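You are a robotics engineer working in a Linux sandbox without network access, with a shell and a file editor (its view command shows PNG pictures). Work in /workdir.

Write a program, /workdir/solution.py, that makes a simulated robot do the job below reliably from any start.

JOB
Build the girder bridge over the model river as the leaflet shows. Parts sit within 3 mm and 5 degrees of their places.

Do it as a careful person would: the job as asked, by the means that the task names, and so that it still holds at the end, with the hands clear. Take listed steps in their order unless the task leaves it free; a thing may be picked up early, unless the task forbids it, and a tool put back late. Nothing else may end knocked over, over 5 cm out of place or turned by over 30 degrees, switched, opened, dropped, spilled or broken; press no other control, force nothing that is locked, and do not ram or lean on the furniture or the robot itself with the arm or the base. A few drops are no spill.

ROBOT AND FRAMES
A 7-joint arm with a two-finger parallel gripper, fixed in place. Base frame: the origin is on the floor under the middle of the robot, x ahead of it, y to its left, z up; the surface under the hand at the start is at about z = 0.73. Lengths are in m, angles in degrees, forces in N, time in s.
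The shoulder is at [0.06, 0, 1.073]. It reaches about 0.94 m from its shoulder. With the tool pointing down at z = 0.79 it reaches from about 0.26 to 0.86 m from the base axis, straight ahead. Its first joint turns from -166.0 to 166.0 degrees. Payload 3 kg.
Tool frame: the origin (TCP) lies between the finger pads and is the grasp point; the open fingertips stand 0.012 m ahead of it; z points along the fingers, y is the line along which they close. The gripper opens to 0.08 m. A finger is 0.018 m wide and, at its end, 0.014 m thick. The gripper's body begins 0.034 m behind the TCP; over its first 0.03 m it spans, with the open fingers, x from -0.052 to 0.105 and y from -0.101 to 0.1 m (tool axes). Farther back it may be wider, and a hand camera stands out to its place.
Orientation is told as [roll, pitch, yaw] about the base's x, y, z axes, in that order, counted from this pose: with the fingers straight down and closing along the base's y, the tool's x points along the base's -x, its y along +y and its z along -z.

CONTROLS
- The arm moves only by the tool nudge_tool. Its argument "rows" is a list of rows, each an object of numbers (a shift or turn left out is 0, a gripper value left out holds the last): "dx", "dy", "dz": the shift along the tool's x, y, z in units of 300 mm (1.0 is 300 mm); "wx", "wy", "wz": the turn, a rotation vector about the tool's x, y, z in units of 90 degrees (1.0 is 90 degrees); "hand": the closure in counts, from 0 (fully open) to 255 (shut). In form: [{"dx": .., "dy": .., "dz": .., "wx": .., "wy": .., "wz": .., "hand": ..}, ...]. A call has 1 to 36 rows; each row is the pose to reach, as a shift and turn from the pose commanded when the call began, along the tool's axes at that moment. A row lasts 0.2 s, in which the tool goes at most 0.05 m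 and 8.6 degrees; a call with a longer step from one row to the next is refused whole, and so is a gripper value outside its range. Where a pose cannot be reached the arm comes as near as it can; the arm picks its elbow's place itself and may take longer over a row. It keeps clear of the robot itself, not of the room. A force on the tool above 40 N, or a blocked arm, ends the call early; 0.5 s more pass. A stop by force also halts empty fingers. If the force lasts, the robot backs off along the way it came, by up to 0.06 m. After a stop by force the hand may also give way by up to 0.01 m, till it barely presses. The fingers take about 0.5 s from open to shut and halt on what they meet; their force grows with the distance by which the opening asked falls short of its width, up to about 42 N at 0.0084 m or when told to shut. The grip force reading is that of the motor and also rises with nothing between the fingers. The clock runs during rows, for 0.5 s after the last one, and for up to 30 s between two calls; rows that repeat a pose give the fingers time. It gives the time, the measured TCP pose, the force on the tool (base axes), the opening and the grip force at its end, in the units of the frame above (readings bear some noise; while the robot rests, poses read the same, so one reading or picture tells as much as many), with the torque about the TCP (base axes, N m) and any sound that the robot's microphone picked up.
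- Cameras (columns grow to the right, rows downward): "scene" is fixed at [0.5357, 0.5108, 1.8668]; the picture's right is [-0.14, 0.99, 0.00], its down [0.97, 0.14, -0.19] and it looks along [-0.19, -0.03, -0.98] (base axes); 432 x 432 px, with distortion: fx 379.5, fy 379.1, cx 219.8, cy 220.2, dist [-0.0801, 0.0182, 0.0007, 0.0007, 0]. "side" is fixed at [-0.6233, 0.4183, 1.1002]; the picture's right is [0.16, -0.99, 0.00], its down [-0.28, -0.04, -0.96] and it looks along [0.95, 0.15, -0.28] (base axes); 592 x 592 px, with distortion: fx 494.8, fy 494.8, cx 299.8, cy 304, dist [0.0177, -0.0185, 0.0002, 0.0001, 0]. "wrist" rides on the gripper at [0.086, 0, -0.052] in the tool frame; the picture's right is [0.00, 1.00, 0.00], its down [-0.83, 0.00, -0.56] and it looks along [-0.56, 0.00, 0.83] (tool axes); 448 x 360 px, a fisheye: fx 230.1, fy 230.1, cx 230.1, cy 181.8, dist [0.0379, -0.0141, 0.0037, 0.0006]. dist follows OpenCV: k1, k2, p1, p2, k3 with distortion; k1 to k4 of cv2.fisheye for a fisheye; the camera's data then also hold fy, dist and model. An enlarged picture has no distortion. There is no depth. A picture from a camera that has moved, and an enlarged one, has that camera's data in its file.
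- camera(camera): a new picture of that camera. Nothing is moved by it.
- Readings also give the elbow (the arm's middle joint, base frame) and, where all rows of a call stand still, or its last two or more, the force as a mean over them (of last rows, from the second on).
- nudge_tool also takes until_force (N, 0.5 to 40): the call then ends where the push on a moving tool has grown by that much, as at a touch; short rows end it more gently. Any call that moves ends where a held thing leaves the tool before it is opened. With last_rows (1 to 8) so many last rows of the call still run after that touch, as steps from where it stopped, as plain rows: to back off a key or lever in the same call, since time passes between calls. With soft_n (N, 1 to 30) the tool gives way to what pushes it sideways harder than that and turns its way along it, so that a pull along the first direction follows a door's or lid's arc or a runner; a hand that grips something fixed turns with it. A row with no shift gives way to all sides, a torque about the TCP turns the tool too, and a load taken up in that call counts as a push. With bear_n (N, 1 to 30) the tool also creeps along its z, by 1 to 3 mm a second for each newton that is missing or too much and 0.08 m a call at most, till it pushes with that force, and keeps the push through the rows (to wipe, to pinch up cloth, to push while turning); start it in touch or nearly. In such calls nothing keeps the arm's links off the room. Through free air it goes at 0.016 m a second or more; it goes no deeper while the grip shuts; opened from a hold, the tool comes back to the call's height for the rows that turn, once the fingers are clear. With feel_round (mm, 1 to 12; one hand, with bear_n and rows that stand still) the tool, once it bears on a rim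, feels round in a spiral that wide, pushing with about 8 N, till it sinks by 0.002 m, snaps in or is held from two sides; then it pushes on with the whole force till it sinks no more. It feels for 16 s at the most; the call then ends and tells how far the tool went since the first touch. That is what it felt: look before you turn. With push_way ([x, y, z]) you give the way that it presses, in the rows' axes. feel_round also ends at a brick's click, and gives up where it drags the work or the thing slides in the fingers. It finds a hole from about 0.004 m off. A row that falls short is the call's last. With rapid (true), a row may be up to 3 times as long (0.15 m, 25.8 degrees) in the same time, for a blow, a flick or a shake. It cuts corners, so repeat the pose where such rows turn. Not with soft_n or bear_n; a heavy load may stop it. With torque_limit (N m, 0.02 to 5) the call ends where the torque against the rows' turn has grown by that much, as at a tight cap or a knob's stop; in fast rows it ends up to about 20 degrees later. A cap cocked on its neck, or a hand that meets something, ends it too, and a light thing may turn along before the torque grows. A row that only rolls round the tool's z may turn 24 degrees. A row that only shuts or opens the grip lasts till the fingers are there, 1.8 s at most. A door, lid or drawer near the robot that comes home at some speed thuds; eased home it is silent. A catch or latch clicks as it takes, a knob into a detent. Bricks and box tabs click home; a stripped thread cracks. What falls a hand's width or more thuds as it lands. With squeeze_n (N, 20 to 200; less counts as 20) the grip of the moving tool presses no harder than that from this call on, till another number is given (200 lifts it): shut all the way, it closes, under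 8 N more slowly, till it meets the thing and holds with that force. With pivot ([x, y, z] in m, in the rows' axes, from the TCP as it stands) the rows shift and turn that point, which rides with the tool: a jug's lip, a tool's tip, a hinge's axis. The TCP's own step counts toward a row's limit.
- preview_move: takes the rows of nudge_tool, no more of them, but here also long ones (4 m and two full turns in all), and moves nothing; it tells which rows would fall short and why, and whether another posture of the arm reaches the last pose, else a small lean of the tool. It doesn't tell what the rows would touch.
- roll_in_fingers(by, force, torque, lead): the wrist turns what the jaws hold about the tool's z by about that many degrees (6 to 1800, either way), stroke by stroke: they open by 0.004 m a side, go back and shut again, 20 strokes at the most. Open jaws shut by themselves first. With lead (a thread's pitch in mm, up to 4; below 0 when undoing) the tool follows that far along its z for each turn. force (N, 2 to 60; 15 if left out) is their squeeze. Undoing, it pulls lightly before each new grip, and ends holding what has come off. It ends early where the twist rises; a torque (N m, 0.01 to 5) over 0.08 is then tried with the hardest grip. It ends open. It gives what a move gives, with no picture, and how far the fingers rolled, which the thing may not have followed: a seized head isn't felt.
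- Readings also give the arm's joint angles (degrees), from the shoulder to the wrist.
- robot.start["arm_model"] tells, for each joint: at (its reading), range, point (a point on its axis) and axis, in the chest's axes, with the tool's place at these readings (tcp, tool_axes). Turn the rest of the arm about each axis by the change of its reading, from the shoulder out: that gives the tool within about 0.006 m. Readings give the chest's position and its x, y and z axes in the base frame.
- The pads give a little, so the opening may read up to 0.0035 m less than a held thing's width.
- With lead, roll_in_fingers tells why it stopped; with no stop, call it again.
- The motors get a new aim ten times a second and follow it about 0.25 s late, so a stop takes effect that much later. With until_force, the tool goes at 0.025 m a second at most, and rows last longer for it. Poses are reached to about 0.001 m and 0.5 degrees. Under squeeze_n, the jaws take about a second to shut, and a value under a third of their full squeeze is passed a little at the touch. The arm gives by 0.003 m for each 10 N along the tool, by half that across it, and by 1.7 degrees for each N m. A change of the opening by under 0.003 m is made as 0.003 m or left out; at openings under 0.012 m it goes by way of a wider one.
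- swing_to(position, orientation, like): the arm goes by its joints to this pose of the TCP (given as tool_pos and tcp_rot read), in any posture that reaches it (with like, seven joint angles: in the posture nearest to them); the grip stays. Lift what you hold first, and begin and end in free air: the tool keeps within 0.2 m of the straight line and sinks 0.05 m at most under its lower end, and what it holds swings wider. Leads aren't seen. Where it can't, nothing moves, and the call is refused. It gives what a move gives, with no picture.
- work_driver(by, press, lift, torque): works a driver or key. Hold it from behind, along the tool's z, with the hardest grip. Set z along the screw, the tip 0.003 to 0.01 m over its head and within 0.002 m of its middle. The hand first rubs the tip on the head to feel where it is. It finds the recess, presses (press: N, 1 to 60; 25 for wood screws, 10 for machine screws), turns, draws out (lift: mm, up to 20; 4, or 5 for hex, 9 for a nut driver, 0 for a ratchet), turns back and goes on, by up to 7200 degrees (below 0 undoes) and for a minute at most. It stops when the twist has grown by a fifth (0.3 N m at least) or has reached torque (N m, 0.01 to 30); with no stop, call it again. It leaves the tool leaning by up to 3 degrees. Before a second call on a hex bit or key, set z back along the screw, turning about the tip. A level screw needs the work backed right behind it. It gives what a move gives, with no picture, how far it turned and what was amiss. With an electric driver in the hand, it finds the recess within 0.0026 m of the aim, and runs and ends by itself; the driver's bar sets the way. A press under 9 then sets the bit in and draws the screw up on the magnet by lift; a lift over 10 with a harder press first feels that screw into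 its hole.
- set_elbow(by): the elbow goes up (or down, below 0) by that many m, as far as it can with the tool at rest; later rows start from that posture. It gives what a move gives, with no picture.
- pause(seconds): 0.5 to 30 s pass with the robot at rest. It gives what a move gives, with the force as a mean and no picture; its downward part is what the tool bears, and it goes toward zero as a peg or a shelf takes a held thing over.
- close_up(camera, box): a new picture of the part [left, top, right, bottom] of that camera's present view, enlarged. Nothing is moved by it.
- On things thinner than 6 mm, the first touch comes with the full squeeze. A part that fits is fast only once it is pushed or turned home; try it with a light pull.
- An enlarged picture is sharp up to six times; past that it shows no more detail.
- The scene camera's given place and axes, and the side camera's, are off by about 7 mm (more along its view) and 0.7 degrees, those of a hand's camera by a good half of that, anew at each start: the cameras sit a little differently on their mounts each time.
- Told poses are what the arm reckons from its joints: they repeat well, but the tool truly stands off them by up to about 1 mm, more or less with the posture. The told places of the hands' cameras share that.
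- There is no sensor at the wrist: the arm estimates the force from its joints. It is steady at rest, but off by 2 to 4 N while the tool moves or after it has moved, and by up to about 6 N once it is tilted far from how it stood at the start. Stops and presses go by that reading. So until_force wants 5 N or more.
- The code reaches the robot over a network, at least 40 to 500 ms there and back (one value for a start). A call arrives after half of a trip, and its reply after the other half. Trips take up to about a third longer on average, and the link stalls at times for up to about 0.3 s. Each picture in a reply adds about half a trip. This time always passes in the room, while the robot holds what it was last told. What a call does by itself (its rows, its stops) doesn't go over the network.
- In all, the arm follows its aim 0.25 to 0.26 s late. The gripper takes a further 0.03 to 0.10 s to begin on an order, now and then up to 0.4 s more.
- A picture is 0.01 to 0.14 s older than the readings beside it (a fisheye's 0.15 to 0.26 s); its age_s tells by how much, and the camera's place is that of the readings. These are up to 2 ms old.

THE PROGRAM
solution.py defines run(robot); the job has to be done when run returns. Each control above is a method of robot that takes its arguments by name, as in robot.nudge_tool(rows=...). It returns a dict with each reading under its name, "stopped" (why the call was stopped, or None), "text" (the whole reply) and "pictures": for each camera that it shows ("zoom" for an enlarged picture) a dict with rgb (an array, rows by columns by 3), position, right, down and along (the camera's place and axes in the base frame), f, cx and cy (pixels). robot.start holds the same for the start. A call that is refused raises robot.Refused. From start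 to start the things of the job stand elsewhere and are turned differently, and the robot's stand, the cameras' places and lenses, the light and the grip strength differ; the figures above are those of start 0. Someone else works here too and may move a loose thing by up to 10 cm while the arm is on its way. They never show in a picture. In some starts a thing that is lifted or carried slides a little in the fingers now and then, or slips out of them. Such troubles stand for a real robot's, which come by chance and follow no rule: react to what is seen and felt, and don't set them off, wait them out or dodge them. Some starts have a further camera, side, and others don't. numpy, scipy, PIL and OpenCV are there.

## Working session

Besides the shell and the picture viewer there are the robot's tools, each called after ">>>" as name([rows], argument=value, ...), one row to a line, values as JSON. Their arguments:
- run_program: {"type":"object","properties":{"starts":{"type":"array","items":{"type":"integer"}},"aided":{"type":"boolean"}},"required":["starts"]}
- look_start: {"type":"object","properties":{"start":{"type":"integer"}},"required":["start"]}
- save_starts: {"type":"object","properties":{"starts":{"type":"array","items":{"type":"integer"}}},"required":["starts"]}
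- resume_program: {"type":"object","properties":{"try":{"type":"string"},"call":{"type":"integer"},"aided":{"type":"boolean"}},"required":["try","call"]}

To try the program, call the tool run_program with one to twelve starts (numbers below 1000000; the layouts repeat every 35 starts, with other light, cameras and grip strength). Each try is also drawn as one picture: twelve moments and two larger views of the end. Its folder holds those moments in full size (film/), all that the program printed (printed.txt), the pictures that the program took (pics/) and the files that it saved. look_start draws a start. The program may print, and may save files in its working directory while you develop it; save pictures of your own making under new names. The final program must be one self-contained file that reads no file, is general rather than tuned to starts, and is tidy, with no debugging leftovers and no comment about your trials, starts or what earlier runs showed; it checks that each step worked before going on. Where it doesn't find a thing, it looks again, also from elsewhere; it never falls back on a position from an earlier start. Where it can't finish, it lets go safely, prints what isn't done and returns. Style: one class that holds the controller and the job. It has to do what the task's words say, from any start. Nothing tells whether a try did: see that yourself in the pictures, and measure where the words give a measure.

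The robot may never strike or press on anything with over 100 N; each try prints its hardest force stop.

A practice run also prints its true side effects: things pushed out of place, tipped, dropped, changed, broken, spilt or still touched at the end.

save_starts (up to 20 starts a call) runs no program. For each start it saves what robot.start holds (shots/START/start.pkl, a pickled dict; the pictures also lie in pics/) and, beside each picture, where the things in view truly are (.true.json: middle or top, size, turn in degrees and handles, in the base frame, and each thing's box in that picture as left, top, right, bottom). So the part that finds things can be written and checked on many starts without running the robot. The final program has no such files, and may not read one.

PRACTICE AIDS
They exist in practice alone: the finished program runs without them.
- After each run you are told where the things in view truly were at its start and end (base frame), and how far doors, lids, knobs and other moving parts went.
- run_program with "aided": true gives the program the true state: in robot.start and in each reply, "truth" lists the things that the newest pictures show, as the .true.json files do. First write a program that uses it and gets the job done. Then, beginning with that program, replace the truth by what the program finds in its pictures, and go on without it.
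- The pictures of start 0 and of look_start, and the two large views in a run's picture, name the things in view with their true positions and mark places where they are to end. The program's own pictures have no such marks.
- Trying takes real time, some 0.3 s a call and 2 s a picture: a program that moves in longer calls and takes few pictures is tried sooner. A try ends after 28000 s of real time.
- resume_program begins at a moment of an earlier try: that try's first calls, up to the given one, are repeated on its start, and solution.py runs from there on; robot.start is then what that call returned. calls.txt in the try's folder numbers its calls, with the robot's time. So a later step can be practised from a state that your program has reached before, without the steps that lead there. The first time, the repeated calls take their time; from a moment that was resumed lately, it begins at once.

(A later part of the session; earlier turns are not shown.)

>>> run_program(starts=[2032,2033,2034,2035,2036,2037,2038,2039,2040,2041])

```text
start 2032: the program ran to its end; ended at 591 s after 397 calls; force stops 0; side effects: none; picture: runs/057_start2032/film.png
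truly, at the start (base frame, m): river base middle [0.496, 0.458, 0.742], turned 21.0 degrees; stone pier middle [0.174, 0.758, 0.763], turned -71.0 degrees; pier cap middle [0.082, 0.615, 0.738], turned 42.0 degrees; plate girder middle [0.368, 0.755, 0.757], turned -45.0 degrees; cross beam middle [0.298, 0.629, 0.748], turned -53.0 degrees; cross beam middle [0.194, 0.636, 0.748], turned 40.0 degrees; bridge railing middle [0.338, 0.726, 0.758], turned -45.0 degrees; stone pier middle [0.719, 0.069, 0.764], turned 7.0 degrees; pier cap middle [0.625, 0.121, 0.746], turned 166.0 degrees; plate girder middle [0.767, 0.342, 0.757], turned -39.0 degrees; cross beam middle [0.605, 0.197, 0.748], turned -39.0 degrees; cross beam middle [0.538, 0.213, 0.748], turned 134.0 degrees; bridge railing middle [0.74, 0.309, 0.758], turned -39.0 degrees; track deck middle [0.699, 0.259, 0.747], turned -39.0 degrees; bridge parts board middle [0.286, 0.673, 0.743], turned -45.0 degrees
truly, at the end (base frame, m): river base middle [0.496, 0.458, 0.742], turned 21.0 degrees; stone pier middle [0.417, 0.427, 0.773], turned -158.0 degrees; pier cap middle [0.417, 0.427, 0.8], turned 22.0 degrees; plate girder middle [0.485, 0.485, 0.815], turned 21.0 degrees; cross beam middle [0.407, 0.423, 0.831], turned -159.0 degrees; cross beam middle [0.467, 0.446, 0.831], turned 21.0 degrees; bridge railing middle [0.481, 0.5, 0.85], turned 21.0 degrees; stone pier middle [0.575, 0.489, 0.773], turned 21.0 degrees; pier cap middle [0.576, 0.488, 0.8], turned -159.0 degrees; plate girder middle [0.507, 0.43, 0.815], turned 21.0 degrees; cross beam middle [0.526, 0.469, 0.831], turned 21.0 degrees; cross beam middle [0.586, 0.492, 0.831], turned -159.0 degrees; bridge railing middle [0.512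, 0.415, 0.85], turned -159.0 degrees; track deck middle [0.497, 0.458, 0.838], turned 21.0 degrees; bridge leaflet middle [0.761, 0.668, 0.863], turned -44.0 degrees; bridge deck board middle [0.694, 0.252, 0.743], turned -39.0 degrees
Trouble: the pier has slipped from the fingers.
Trouble: the cap has slipped from the fingers.
The bridge is built.

start 2033: the program ran to its end; ended at 656 s after 439 calls; force stops 0; side effects: none; picture: runs/057_start2033/film.png
truly, at the start (base frame, m): river base middle [0.427, 0.447, 0.742], turned -103.0 degrees; stone pier middle [0.142, 0.646, 0.765], turned -140.0 degrees; pier cap middle [0.119, 0.512, 0.745], turned -109.0 degrees; plate girder middle [0.259, 0.764, 0.757], turned -44.0 degrees; cross beam middle [0.276, 0.621, 0.748], turned -142.0 degrees; cross beam middle [0.206, 0.565, 0.748], turned 6.0 degrees; bridge railing middle [0.23, 0.734, 0.758], turned -44.0 degrees; stone pier middle [0.785, 0.079, 0.757], turned 143.0 degrees; pier cap middle [0.553, 0.086, 0.746], turned -38.0 degrees; plate girder middle [0.728, 0.297, 0.757], turned -45.0 degrees; cross beam middle [0.599, 0.179, 0.748], turned 35.0 degrees; cross beam middle [0.476, 0.24, 0.736], turned 135.0 degrees; bridge railing middle [0.699, 0.267, 0.758], turned -45.0 degrees; track deck middle [0.653, 0.221, 0.747], turned -45.0 degrees; bridge deck board middle [0.646, 0.215, 0.743], turned -45.0 degrees; bridge parts board middle [0.178, 0.681, 0.743], turned -44.0 degrees
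truly, at the end (base frame, m): river base middle [0.427, 0.447, 0.742], turned -103.0 degrees; stone pier middle [0.447, 0.529, 0.773], turned -103.0 degrees; pier cap middle [0.408, 0.365, 0.8], turned -103.0 degrees; plate girder middle [0.398, 0.454, 0.815], turned -104.0 degrees; cross beam middle [0.45, 0.54, 0.831], turned -103.0 degrees; cross beam middle [0.435, 0.478, 0.831], turned 76.0 degrees; bridge railing middle [0.384, 0.456, 0.85], turned -104.0 degrees; stone pier middle [0.408, 0.364, 0.773], turned 77.0 degrees; pier cap middle [0.447, 0.529, 0.8], turned 77.0 degrees; plate girder middle [0.457, 0.44, 0.815], turned -104.0 degrees; cross beam middle [0.405, 0.354, 0.831], turned 77.0 degrees; cross beam middle [0.42, 0.416, 0.831], turned 76.0 degrees; bridge railing middle [0.472, 0.436, 0.85], turned -104.0 degrees; track deck middle [0.428, 0.447, 0.838], turned 76.0 degrees; bridge leaflet middle [0.771, 0.609, 0.863], turned -37.0 degrees; bridge deck board middle [0.646, 0.214, 0.743], turned -45.0 degrees
Trouble: the cap has slipped from the fingers.
The bridge is built.

start 2034: the program ran to its end; ended at 468 s after 349 calls; force stops 0; side effects: none; picture: runs/057_start2034/film.png
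truly, at the start (base frame, m): river base middle [0.451, 0.407, 0.742], turned -106.0 degrees; stone pier middle [0.163, 0.738, 0.765], turned 53.0 degrees; pier cap middle [0.043, 0.665, 0.746], turned -15.0 degrees; plate girder middle [0.262, 0.757, 0.757], turned -50.0 degrees; cross beam middle [0.196, 0.603, 0.748], turned 82.0 degrees; cross beam middle [0.198, 0.463, 0.74], turned -81.0 degrees; bridge railing middle [0.23, 0.73, 0.758], turned -50.0 degrees; stone pier middle [0.64, 0.061, 0.765], turned -49.0 degrees; pier cap middle [0.595, 0.114, 0.746], turned -49.0 degrees; plate girder middle [0.738, 0.275, 0.757], turned -49.0 degrees; cross beam middle [0.554, 0.161, 0.748], turned -49.0 degrees; cross beam middle [0.492, 0.17, 0.748], turned 134.0 degrees; bridge railing middle [0.706, 0.248, 0.758], turned -49.0 degrees; track deck middle [0.657, 0.205, 0.747], turned -49.0 degrees
truly, at the end (base frame, m): river base middle [0.451, 0.407, 0.742], turned -106.0 degrees; stone pier middle [0.475, 0.489, 0.773], turned 74.0 degrees; pier cap middle [0.475, 0.489, 0.8], turned -106.0 degrees; plate girder middle [0.422, 0.416, 0.815], turned -106.0 degrees; cross beam middle [0.46, 0.438, 0.831], turned 74.0 degrees; cross beam middle [0.478, 0.499, 0.831], turned -106.0 degrees; bridge railing middle [0.408, 0.42, 0.85], turned -106.0 degrees; stone pier middle [0.427, 0.326, 0.773], turned 74.0 degrees; pier cap middle [0.427, 0.325, 0.8], turned -106.0 degrees; plate girder middle [0.48, 0.399, 0.815], turned -106.0 degrees; cross beam middle [0.442, 0.376, 0.831], turned -106.0 degrees; cross beam middle [0.424, 0.315, 0.831], turned 74.0 degrees; bridge railing middle [0.494, 0.394, 0.85], turned -107.0 degrees; track deck middle [0.451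, 0.407, 0.838], turned -106.0 degrees; bridge leaflet middle [0.742, 0.633, 0.863], turned -56.0 degrees; bridge deck board middle [0.65, 0.2, 0.743], turned -49.0 degrees
The bridge is built.

start 2035: the program ran to its end; ended at 537 s after 373 calls; force stops 0; side effects: none; picture: runs/057_start2035/film.png
truly, at the start (base frame, m): river base middle [0.412, 0.468, 0.742], turned 30.0 degrees; stone pier middle [0.069, 0.648, 0.765], turned -44.0 degrees; pier cap middle [0.258, 0.633, 0.746], turned -153.0 degrees; plate girder middle [0.293, 0.749, 0.757], turned -54.0 degrees; cross beam middle [0.218, 0.574, 0.748], turned 38.0 degrees; cross beam middle [0.138, 0.772, 0.748], turned -140.0 degrees; bridge railing middle [0.259, 0.724, 0.758], turned -54.0 degrees; stone pier middle [0.592, 0.093, 0.765], turned 123.0 degrees; pier cap middle [0.544, 0.173, 0.746], turned -45.0 degrees; plate girder middle [0.675, 0.345, 0.757], turned -45.0 degrees; cross beam middle [0.499, 0.218, 0.748], turned -45.0 degrees; cross beam middle [0.463, 0.255, 0.748], turned -45.0 degrees; bridge railing middle [0.646, 0.315, 0.758], turned -45.0 degrees; track deck middle [0.599, 0.269, 0.747], turned -45.0 degrees; bridge deck board middle [0.593, 0.263, 0.743], turned -45.0 degrees
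truly, at the end (base frame, m): river base middle [0.409, 0.464, 0.742], turned 30.0 degrees; stone pier middle [0.335, 0.423, 0.773], turned -151.0 degrees; pier cap middle [0.482, 0.507, 0.8], turned -150.0 degrees; plate girder middle [0.394, 0.491, 0.815], turned -150.0 degrees; cross beam middle [0.325, 0.417, 0.831], turned 30.0 degrees; cross beam middle [0.381, 0.449, 0.831], turned -150.0 degrees; bridge railing middle [0.387, 0.503, 0.85], turned -150.0 degrees; stone pier middle [0.483, 0.507, 0.773], turned -151.0 degrees; pier cap middle [0.335, 0.423, 0.8], turned 30.0 degrees; plate girder middle [0.424, 0.439, 0.815], turned -150.0 degrees; cross beam middle [0.436, 0.481, 0.831], turned 30.0 degrees; cross beam middle [0.492, 0.512, 0.831], turned 29.0 degrees; bridge railing middle [0.432, 0.425, 0.85], turned -150.0 degrees; track deck middle [0.409, 0.465, 0.838], turned 30.0 degrees; bridge deck board middle [0.594, 0.263, 0.743], turned -45.0 degrees; bridge leaflet middle [0.659, 0.658, 0.863], turned -42.0 degrees
The bridge is built.

start 2036: the program ran to its end; ended at 532 s after 349 calls; force stops 0; side effects: none; picture: runs/057_start2036/film.png
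truly, at the start (base frame, m): river base middle [0.35, 0.439, 0.742], turned -131.0 degrees; stone pier middle [0.114, 0.496, 0.765], turned 129.0 degrees; pier cap middle [0.051, 0.733, 0.746], turned -134.0 degrees; plate girder middle [0.213, 0.729, 0.757], turned -47.0 degrees; cross beam middle [-0.022, 0.663, 0.748], turned 21.0 degrees; cross beam middle [0.206, 0.581, 0.748], turned -160.0 degrees; bridge railing middle [0.182, 0.701, 0.758], turned -47.0 degrees; stone pier middle [0.547, 0.042, 0.765], turned 34.0 degrees; pier cap middle [0.523, 0.124, 0.746], turned -44.0 degrees; plate girder middle [0.652, 0.297, 0.757], turned -44.0 degrees; cross beam middle [0.478, 0.168, 0.748], turned -44.0 degrees; cross beam middle [0.408, 0.22, 0.748], turned -73.0 degrees; bridge railing middle [0.623, 0.267, 0.758], turned -44.0 degrees; track deck middle [0.578, 0.221, 0.747], turned -44.0 degrees; bridge parts board middle [0.128, 0.65, 0.743], turned -47.0 degrees
truly, at the end (base frame, m): river base middle [0.35, 0.44, 0.742], turned -131.0 degrees; stone pier middle [0.406, 0.504, 0.773], turned -131.0 degrees; pier cap middle [0.294, 0.376, 0.8], turned -131.0 degrees; plate girder middle [0.327, 0.46, 0.815], turned -131.0 degrees; cross beam middle [0.329, 0.417, 0.831], turned 49.0 degrees; cross beam middle [0.413, 0.513, 0.831], turned -131.0 degrees; bridge railing middle [0.316, 0.47, 0.85], turned -131.0 degrees; stone pier middle [0.293, 0.375, 0.773], turned 49.0 degrees; pier cap middle [0.405, 0.504, 0.8], turned 49.0 degrees; plate girder middle [0.373, 0.421, 0.815], turned -131.0 degrees; cross beam middle [0.371, 0.464, 0.831], turned 49.0 degrees; cross beam middle [0.287, 0.368, 0.831], turned 49.0 degrees; bridge railing middle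 [0.384, 0.41, 0.85], turned -131.0 degrees; track deck middle [0.349, 0.44, 0.838], turned -131.0 degrees; bridge leaflet middle [0.673, 0.565, 0.863], turned -49.0 degrees; bridge parts board middle [0.129, 0.651, 0.743], turned -47.0 degrees
The bridge is built.

start 2037: the program ran to its end; ended at 529 s after 364 calls; force stops 0; side effects: none; picture: runs/057_start2037/film.png
truly, at the start (base frame, m): river base middle [0.496, 0.46, 0.742], turned -144.0 degrees; stone pier middle [0.27, 0.68, 0.765], turned 113.0 degrees; pier cap middle [0.195, 0.582, 0.746], turned 144.0 degrees; plate girder middle [0.336, 0.761, 0.757], turned -42.0 degrees; cross beam middle [0.158, 0.736, 0.748], turned 149.0 degrees; cross beam middle [0.337, 0.574, 0.748], turned -91.0 degrees; bridge railing middle [0.308, 0.73, 0.758], turned -42.0 degrees; stone pier middle [0.677, 0.023, 0.757], turned 46.0 degrees; pier cap middle [0.745, 0.074, 0.746], turned 19.0 degrees; plate girder middle [0.809, 0.298, 0.757], turned -43.0 degrees; cross beam middle [0.639, 0.164, 0.748], turned -43.0 degrees; cross beam middle [0.568, 0.174, 0.748], turned 158.0 degrees; bridge railing middle [0.781, 0.268, 0.758], turned -43.0 degrees; track deck middle [0.736, 0.22, 0.747], turned -43.0 degrees; bridge parts board middle [0.258, 0.676, 0.743], turned -42.0 degrees
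truly, at the end (base frame, m): river base middle [0.496, 0.46, 0.742], turned -144.0 degrees; stone pier middle [0.427, 0.41, 0.773], turned 36.0 degrees; pier cap middle [0.427, 0.411, 0.8], turned -145.0 degrees; plate girder middle [0.478, 0.484, 0.815], turned -145.0 degrees; cross beam middle [0.521, 0.479, 0.831], turned 35.0 degrees; cross beam middle [0.418, 0.404, 0.831], turned -145.0 degrees; bridge railing middle [0.47, 0.496, 0.85], turned -144.0 degrees; stone pier middle [0.565, 0.509, 0.773], turned 36.0 degrees; pier cap middle [0.565, 0.509, 0.8], turned 35.0 degrees; plate girder middle [0.513, 0.435, 0.815], turned -145.0 degrees; cross beam middle [0.47, 0.441, 0.831], turned 36.0 degrees; cross beam middle [0.573, 0.516, 0.831], turned -145.0 degrees; bridge railing middle [0.522, 0.423, 0.85], turned 36.0 degrees; track deck middle [0.495, 0.459, 0.838], turned -144.0 degrees; bridge leaflet middle [0.788, 0.599, 0.863], turned -51.0 degrees; bridge deck board middle [0.731, 0.213, 0.743], turned -43.0 degrees
Trouble: the cross beam is not where it was.
The bridge is built.

start 2038: the program ran to its end; ended at 500 s after 360 calls; force stops 0; side effects: none; picture: runs/057_start2038/film.png
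truly, at the start (base frame, m): river base middle [0.268, 0.432, 0.742], turned 29.0 degrees; stone pier middle [-0.016, 0.751, 0.765], turned -68.0 degrees; pier cap middle [0.004, 0.624, 0.746], turned -71.0 degrees; plate girder middle [0.144, 0.746, 0.757], turned -48.0 degrees; cross beam middle [0.136, 0.615, 0.748], turned 32.0 degrees; cross beam middle [0.097, 0.531, 0.747], turned -72.0 degrees; bridge railing middle [0.112, 0.718, 0.758], turned -48.0 degrees; stone pier middle [0.47, 0.109, 0.765], turned 133.0 degrees; pier cap middle [0.312, 0.196, 0.746], turned 141.0 degrees; plate girder middle [0.541, 0.339, 0.757], turned -33.0 degrees; cross beam middle [0.433, 0.141, 0.748], turned 142.0 degrees; cross beam middle [0.525, 0.419, 0.74], turned 67.0 degrees; bridge railing middle [0.518, 0.304, 0.758], turned -33.0 degrees; track deck middle [0.482, 0.249, 0.747], turned -33.0 degrees; bridge deck board middle [0.477, 0.242, 0.743], turned -33.0 degrees; bridge leaflet middle [0.598, 0.658, 0.863], turned -49.0 degrees
truly, at the end (base frame, m): river base middle [0.269, 0.43, 0.742], turned 29.0 degrees; stone pier middle [0.343, 0.472, 0.773], turned -151.0 degrees; pier cap middle [0.343, 0.471, 0.8], turned -150.0 degrees; plate girder middle [0.254, 0.456, 0.815], turned -150.0 degrees; cross beam middle [0.185, 0.383, 0.831], turned 29.0 degrees; cross beam middle [0.241, 0.414, 0.831], turned -151.0 degrees; bridge railing middle [0.247, 0.47, 0.85], turned -150.0 degrees; stone pier middle [0.195, 0.388, 0.773], turned -151.0 degrees; pier cap middle [0.195, 0.388, 0.8], turned -151.0 degrees; plate girder middle [0.284, 0.404, 0.815], turned 30.0 degrees; cross beam middle [0.297, 0.446, 0.831], turned -150.0 degrees; cross beam middle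 [0.352, 0.478, 0.831], turned -151.0 degrees; bridge railing middle [0.291, 0.392, 0.85], turned 30.0 degrees; track deck middle [0.269, 0.431, 0.838], turned 30.0 degrees; bridge leaflet middle [0.598, 0.658, 0.863], turned -49.0 degrees; bridge parts board middle [0.057, 0.668, 0.743], turned -48.0 degrees
The bridge is built.

start 2039: the program ran to its end; ended at 639 s after 361 calls; force stops 0; side effects: none; picture: runs/057_start2039/film.png
truly, at the start (base frame, m): river base middle [0.482, 0.413, 0.742], turned 57.0 degrees; stone pier middle [0.158, 0.603, 0.765], turned -161.0 degrees; pier cap middle [0.181, 0.76, 0.746], turned -126.0 degrees; plate girder middle [0.346, 0.748, 0.757], turned -42.0 degrees; cross beam middle [0.147, 0.719, 0.748], turned 41.0 degrees; cross beam middle [0.323, 0.603, 0.748], turned 123.0 degrees; bridge railing middle [0.318, 0.717, 0.758], turned -42.0 degrees; stone pier middle [0.708, 0.093, 0.765], turned -84.0 degrees; pier cap middle [0.651, 0.142, 0.746], turned -46.0 degrees; plate girder middle [0.785, 0.311, 0.757], turned -46.0 degrees; cross beam middle [0.607, 0.187, 0.748], turned -46.0 degrees; cross beam middle [0.525, 0.193, 0.748], turned 161.0 degrees; bridge railing middle [0.755, 0.282, 0.758], turned -46.0 degrees; track deck middle [0.708, 0.237, 0.747], turned -46.0 degrees; bridge deck board middle [0.701, 0.231, 0.743], turned -46.0 degrees
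truly, at the end (base frame, m): river base middle [0.482, 0.413, 0.742], turned 57.0 degrees; stone pier middle [0.528, 0.485, 0.773], turned -123.0 degrees; pier cap middle [0.528, 0.484, 0.8], turned -123.0 degrees; plate girder middle [0.457, 0.428, 0.815], turned -123.0 degrees; cross beam middle [0.499, 0.439, 0.831], turned 57.0 degrees; cross beam middle [0.534, 0.492, 0.831], turned 57.0 degrees; bridge railing middle [0.444, 0.437, 0.85], turned -124.0 degrees; stone pier middle [0.436, 0.342, 0.773], turned 57.0 degrees; pier cap middle [0.437, 0.342, 0.8], turned 57.0 degrees; plate girder middle [0.507, 0.396, 0.815], turned -123.0 degrees; cross beam middle [0.464, 0.385, 0.831], turned 57.0 degrees; cross beam middle [0.429, 0.332, 0.831], turned -123.0 degrees; bridge railing middle [0.519, 0.388, 0.85], turned -123.0 degrees; track deck middle [0.481, 0.412, 0.838], turned -123.0 degrees; bridge parts board middle [0.269, 0.662, 0.743], turned -42.0 degrees; bridge deck board middle [0.701, 0.231, 0.743], turned -46.0 degrees
The bridge is built.

start 2040: the program ran to its end; ended at 528 s after 351 calls; force stops 0; side effects: none; picture: runs/057_start2040/film.png
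truly, at the start (base frame, m): river base middle [0.381, 0.417, 0.742], turned -36.0 degrees; stone pier middle [0.063, 0.68, 0.765], turned 167.0 degrees; pier cap middle [0.189, 0.567, 0.746], turned -119.0 degrees; plate girder middle [0.214, 0.677, 0.757], turned -49.0 degrees; cross beam middle [0.032, 0.6, 0.748], turned -146.0 degrees; cross beam middle [0.143, 0.472, 0.748], turned 67.0 degrees; bridge railing middle [0.182, 0.649, 0.758], turned -49.0 degrees; stone pier middle [0.62, 0.01, 0.765], turned 46.0 degrees; pier cap middle [0.553, -0.047, 0.746], turned 79.0 degrees; plate girder middle [0.633, 0.229, 0.757], turned -37.0 degrees; cross beam middle [0.476, 0.079, 0.748], turned -37.0 degrees; cross beam middle [0.395, 0.143, 0.746], turned -84.0 degrees; bridge railing middle [0.607, 0.196, 0.758], turned -37.0 degrees; track deck middle [0.568, 0.144, 0.747], turned -37.0 degrees; bridge deck board middle [0.563, 0.137, 0.743], turned -37.0 degrees
truly, at the end (base frame, m): river base middle [0.381, 0.417, 0.742], turned -36.0 degrees; stone pier middle [0.313, 0.468, 0.773], turned 144.0 degrees; pier cap middle [0.449, 0.367, 0.8], turned 144.0 degrees; plate girder middle [0.399, 0.441, 0.815], turned -36.0 degrees; cross beam middle [0.355, 0.435, 0.831], turned 144.0 degrees; cross beam middle [0.303, 0.473, 0.831], turned -36.0 degrees; bridge railing middle [0.407, 0.453, 0.85], turned -36.0 degrees; stone pier middle [0.45, 0.367, 0.773], turned 144.0 degrees; pier cap middle [0.313, 0.467, 0.8], turned 144.0 degrees; plate girder middle [0.363, 0.393, 0.815], turned -36.0 degrees; cross beam middle [0.407, 0.398, 0.831], turned -36.0 degrees; cross beam middle [0.458, 0.36, 0.831], turned -36.0 degrees; bridge railing middle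 [0.354, 0.38, 0.85], turned -36.0 degrees; track deck middle [0.381, 0.417, 0.838], turned -36.0 degrees; bridge leaflet middle [0.62, 0.614, 0.863], turned -46.0 degrees; bridge parts board middle [0.126, 0.6, 0.743], turned -49.0 degrees
The bridge is built.

start 2041: the program ran to its end; ended at 583 s after 360 calls; force stops 0; side effects: none; picture: runs/057_start2041/film.png
truly, at the start (base frame, m): river base middle [0.437, 0.302, 0.742], turned -122.0 degrees; stone pier middle [0.057, 0.533, 0.765], turned -139.0 degrees; pier cap middle [0.113, 0.696, 0.746], turned 65.0 degrees; plate girder middle [0.283, 0.681, 0.757], turned -49.0 degrees; cross beam middle [0.306, 0.541, 0.748], turned -127.0 degrees; cross beam middle [0.165, 0.445, 0.748], turned 16.0 degrees; bridge railing middle [0.252, 0.654, 0.758], turned -49.0 degrees; stone pier middle [0.677, -0.025, 0.764], turned 25.0 degrees; pier cap middle [0.592, 0.041, 0.746], turned -40.0 degrees; plate girder middle [0.707, 0.224, 0.757], turned -40.0 degrees; cross beam middle [0.544, 0.081, 0.748], turned -40.0 degrees; cross beam middle [0.504, 0.115, 0.748], turned -40.0 degrees; bridge railing middle [0.68, 0.192, 0.758], turned -40.0 degrees; track deck middle [0.638, 0.142, 0.747], turned -40.0 degrees; bridge parts board middle [0.196, 0.605, 0.743], turned -49.0 degrees
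truly, at the end (base frame, m): river base middle [0.435, 0.302, 0.742], turned -122.0 degrees; stone pier middle [0.481, 0.374, 0.773], turned -122.0 degrees; pier cap middle [0.481, 0.374, 0.8], turned 57.0 degrees; plate girder middle [0.411, 0.318, 0.815], turned -122.0 degrees; cross beam middle [0.488, 0.383, 0.831], turned -122.0 degrees; cross beam middle [0.454, 0.329, 0.831], turned 58.0 degrees; bridge railing middle [0.399, 0.325, 0.85], turned -123.0 degrees; stone pier middle [0.39, 0.23, 0.773], turned 58.0 degrees; pier cap middle [0.39, 0.231, 0.8], turned 58.0 degrees; plate girder middle [0.462, 0.286, 0.815], turned -122.0 degrees; cross beam middle [0.42, 0.275, 0.831], turned 58.0 degrees; cross beam middle [0.385, 0.221, 0.831], turned 58.0 degrees; bridge railing middle [0.474, 0.277, 0.85], turned 57.0 degrees; track deck middle [0.437, 0.302, 0.838], turned -122.0 degrees; bridge leaflet middle [0.705, 0.527, 0.863], turned -35.0 degrees; bridge deck board middle [0.633, 0.135, 0.743], turned -40.0 degrees
The bridge is built.
```

```bash
cd /workdir && cat dev/ends.py; python dev/ends.py <<'E'
2032 496 458 21 417 427 417 427 485 485 407 423 467 446 481 500 575 489 576 488 507 430 526 469 586 492 512 415 497 458
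2033 427 447 -103 447 529 408 365 398 454 450 540 435 478 384 456 408 364 447 529 457 440 405 354 420 416 472 436 428 447
2034 451 407 -106 475 489 475 489 422 416 460 438 478 499 408 420 427 326 427 325 480 399 442 376 424 315 494 394 451 407
2035 409 464 30 335 423 482 507 394 491 325 417 381 449 387 503 483 507 335 423 424 439 436 481 492 512 432 425 409 465
2036 350 440 -131 406 504 294 376 327 460 329 417 413 513 316 470 293 375 405 504 373 421 371 464 287 368 384 410 349 440
2037 496 460 -144 427 410 427 411 478 484 521 479 418 404 470 496 565 509 565 509 513 435 470 441 573 516 522 423 495 459
2038 269 430 29 343 472 343 471 254 456 185 383 241 414 247 470 195 388 195 388 284 404 297 446 352 478 291 392 269 431
2039 482 413 57 528 485 528 484 457 428 499 439 534 492 444 437 436 342 437 342 507 396 464 385 429 332 519 388 481 412
2040 381 417 -36 313 468 449 367 399 441 355 435 303 473 407 453 450 367 313 467 363 393 407 398 458 360 354 380 381 417
2041 435 302 -122 481 374 481 374 411 318 488 383 454 329 399 325 390 230 390 231 462 286 420 275 385 221 474 277 437 302
E
cmp solution.py dev/solution_057.py && echo same; cmp solution.py runs/057_start2041/solution.py && echo same-as-run
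```

```text
"""errors of the finished bridge from pasted true end positions: 'start base(x y yaw) | then x y pairs in mm'"""
import sys,numpy as np
NOM=[(x,0) for x in(-85,85,-96,-32,32,96,0)]+[(0,y) for y in(-30,30,-45,45)]
for line in sys.stdin:
    if not line.strip(): continue
    v=list(map(float,line.split())); s,c,a0=int(v[0]),np.array(v[1:3]),v[3]; P=np.reshape(v[4:],(-1,2))
    out=[]
    for da in (0,):
        a=np.radians(a0+da); R=np.array([[np.cos(a),np.sin(a)],[-np.sin(a),np.cos(a)]])
        E=[min((R@(p-c)-n for n in NOM),key=np.linalg.norm) for p in P]
        used=[min(range(len(NOM)),key=lambda k:np.linalg.norm(R@(p-c)-NOM[k])) for p in P]
    print(s,len(P),'parts, places',len(set(used)),'max %.1f'%max(map(np.linalg.norm,E)),' '.join('%.1f'%np.linalg.norm(e) for e in E))
2032 13 parts, places 11 max 1.1 0.6 0.6 1.0 0.9 1.0 1.1 0.6 0.8 0.2 0.5 0.6 1.0 1.0
2033 13 parts, places 11 max 1.5 1.2 0.8 0.3 1.5 0.8 1.4 0.2 1.2 0.8 0.7 0.3 1.4 1.0
2034 13 parts, places 11 max 0.9 0.6 0.6 0.7 0.3 0.6 0.6 0.9 0.6 0.3 0.3 0.6 0.6 0.0
2035 13 parts, places 11 max 1.5 1.5 0.8 1.0 1.3 1.0 0.5 0.6 1.5 1.0 1.2 0.1 0.5 1.0
2036 13 parts, places 11 max 1.5 0.3 0.3 0.5 1.2 0.5 0.5 1.5 0.8 0.8 0.2 0.5 0.5 1.0
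2037 13 parts, places 11 max 1.4 0.2 1.0 0.5 0.9 0.5 0.6 1.0 1.0 1.0 0.2 0.8 0.7 1.4
2038 13 parts, places 11 max 1.7 0.9 0.4 0.5 0.5 0.5 0.7 0.9 0.9 0.5 0.5 1.7 1.4 1.0
2039 13 parts, places 11 max 1.5 0.8 0.4 1.3 0.9 1.5 0.6 0.4 1.3 0.7 1.3 0.9 0.9 1.4
2040 13 parts, places 11 max 1.3 1.3 0.8 0.5 0.8 0.5 0.6 0.2 0.8 0.5 0.2 0.9 0.8 0.0
2041 13 parts, places 11 max 2.3 1.0 1.0 1.4 2.2 2.0 2.3 0.1 1.1 1.6 2.0 1.0 1.4 2.0
same
same-as-run
```

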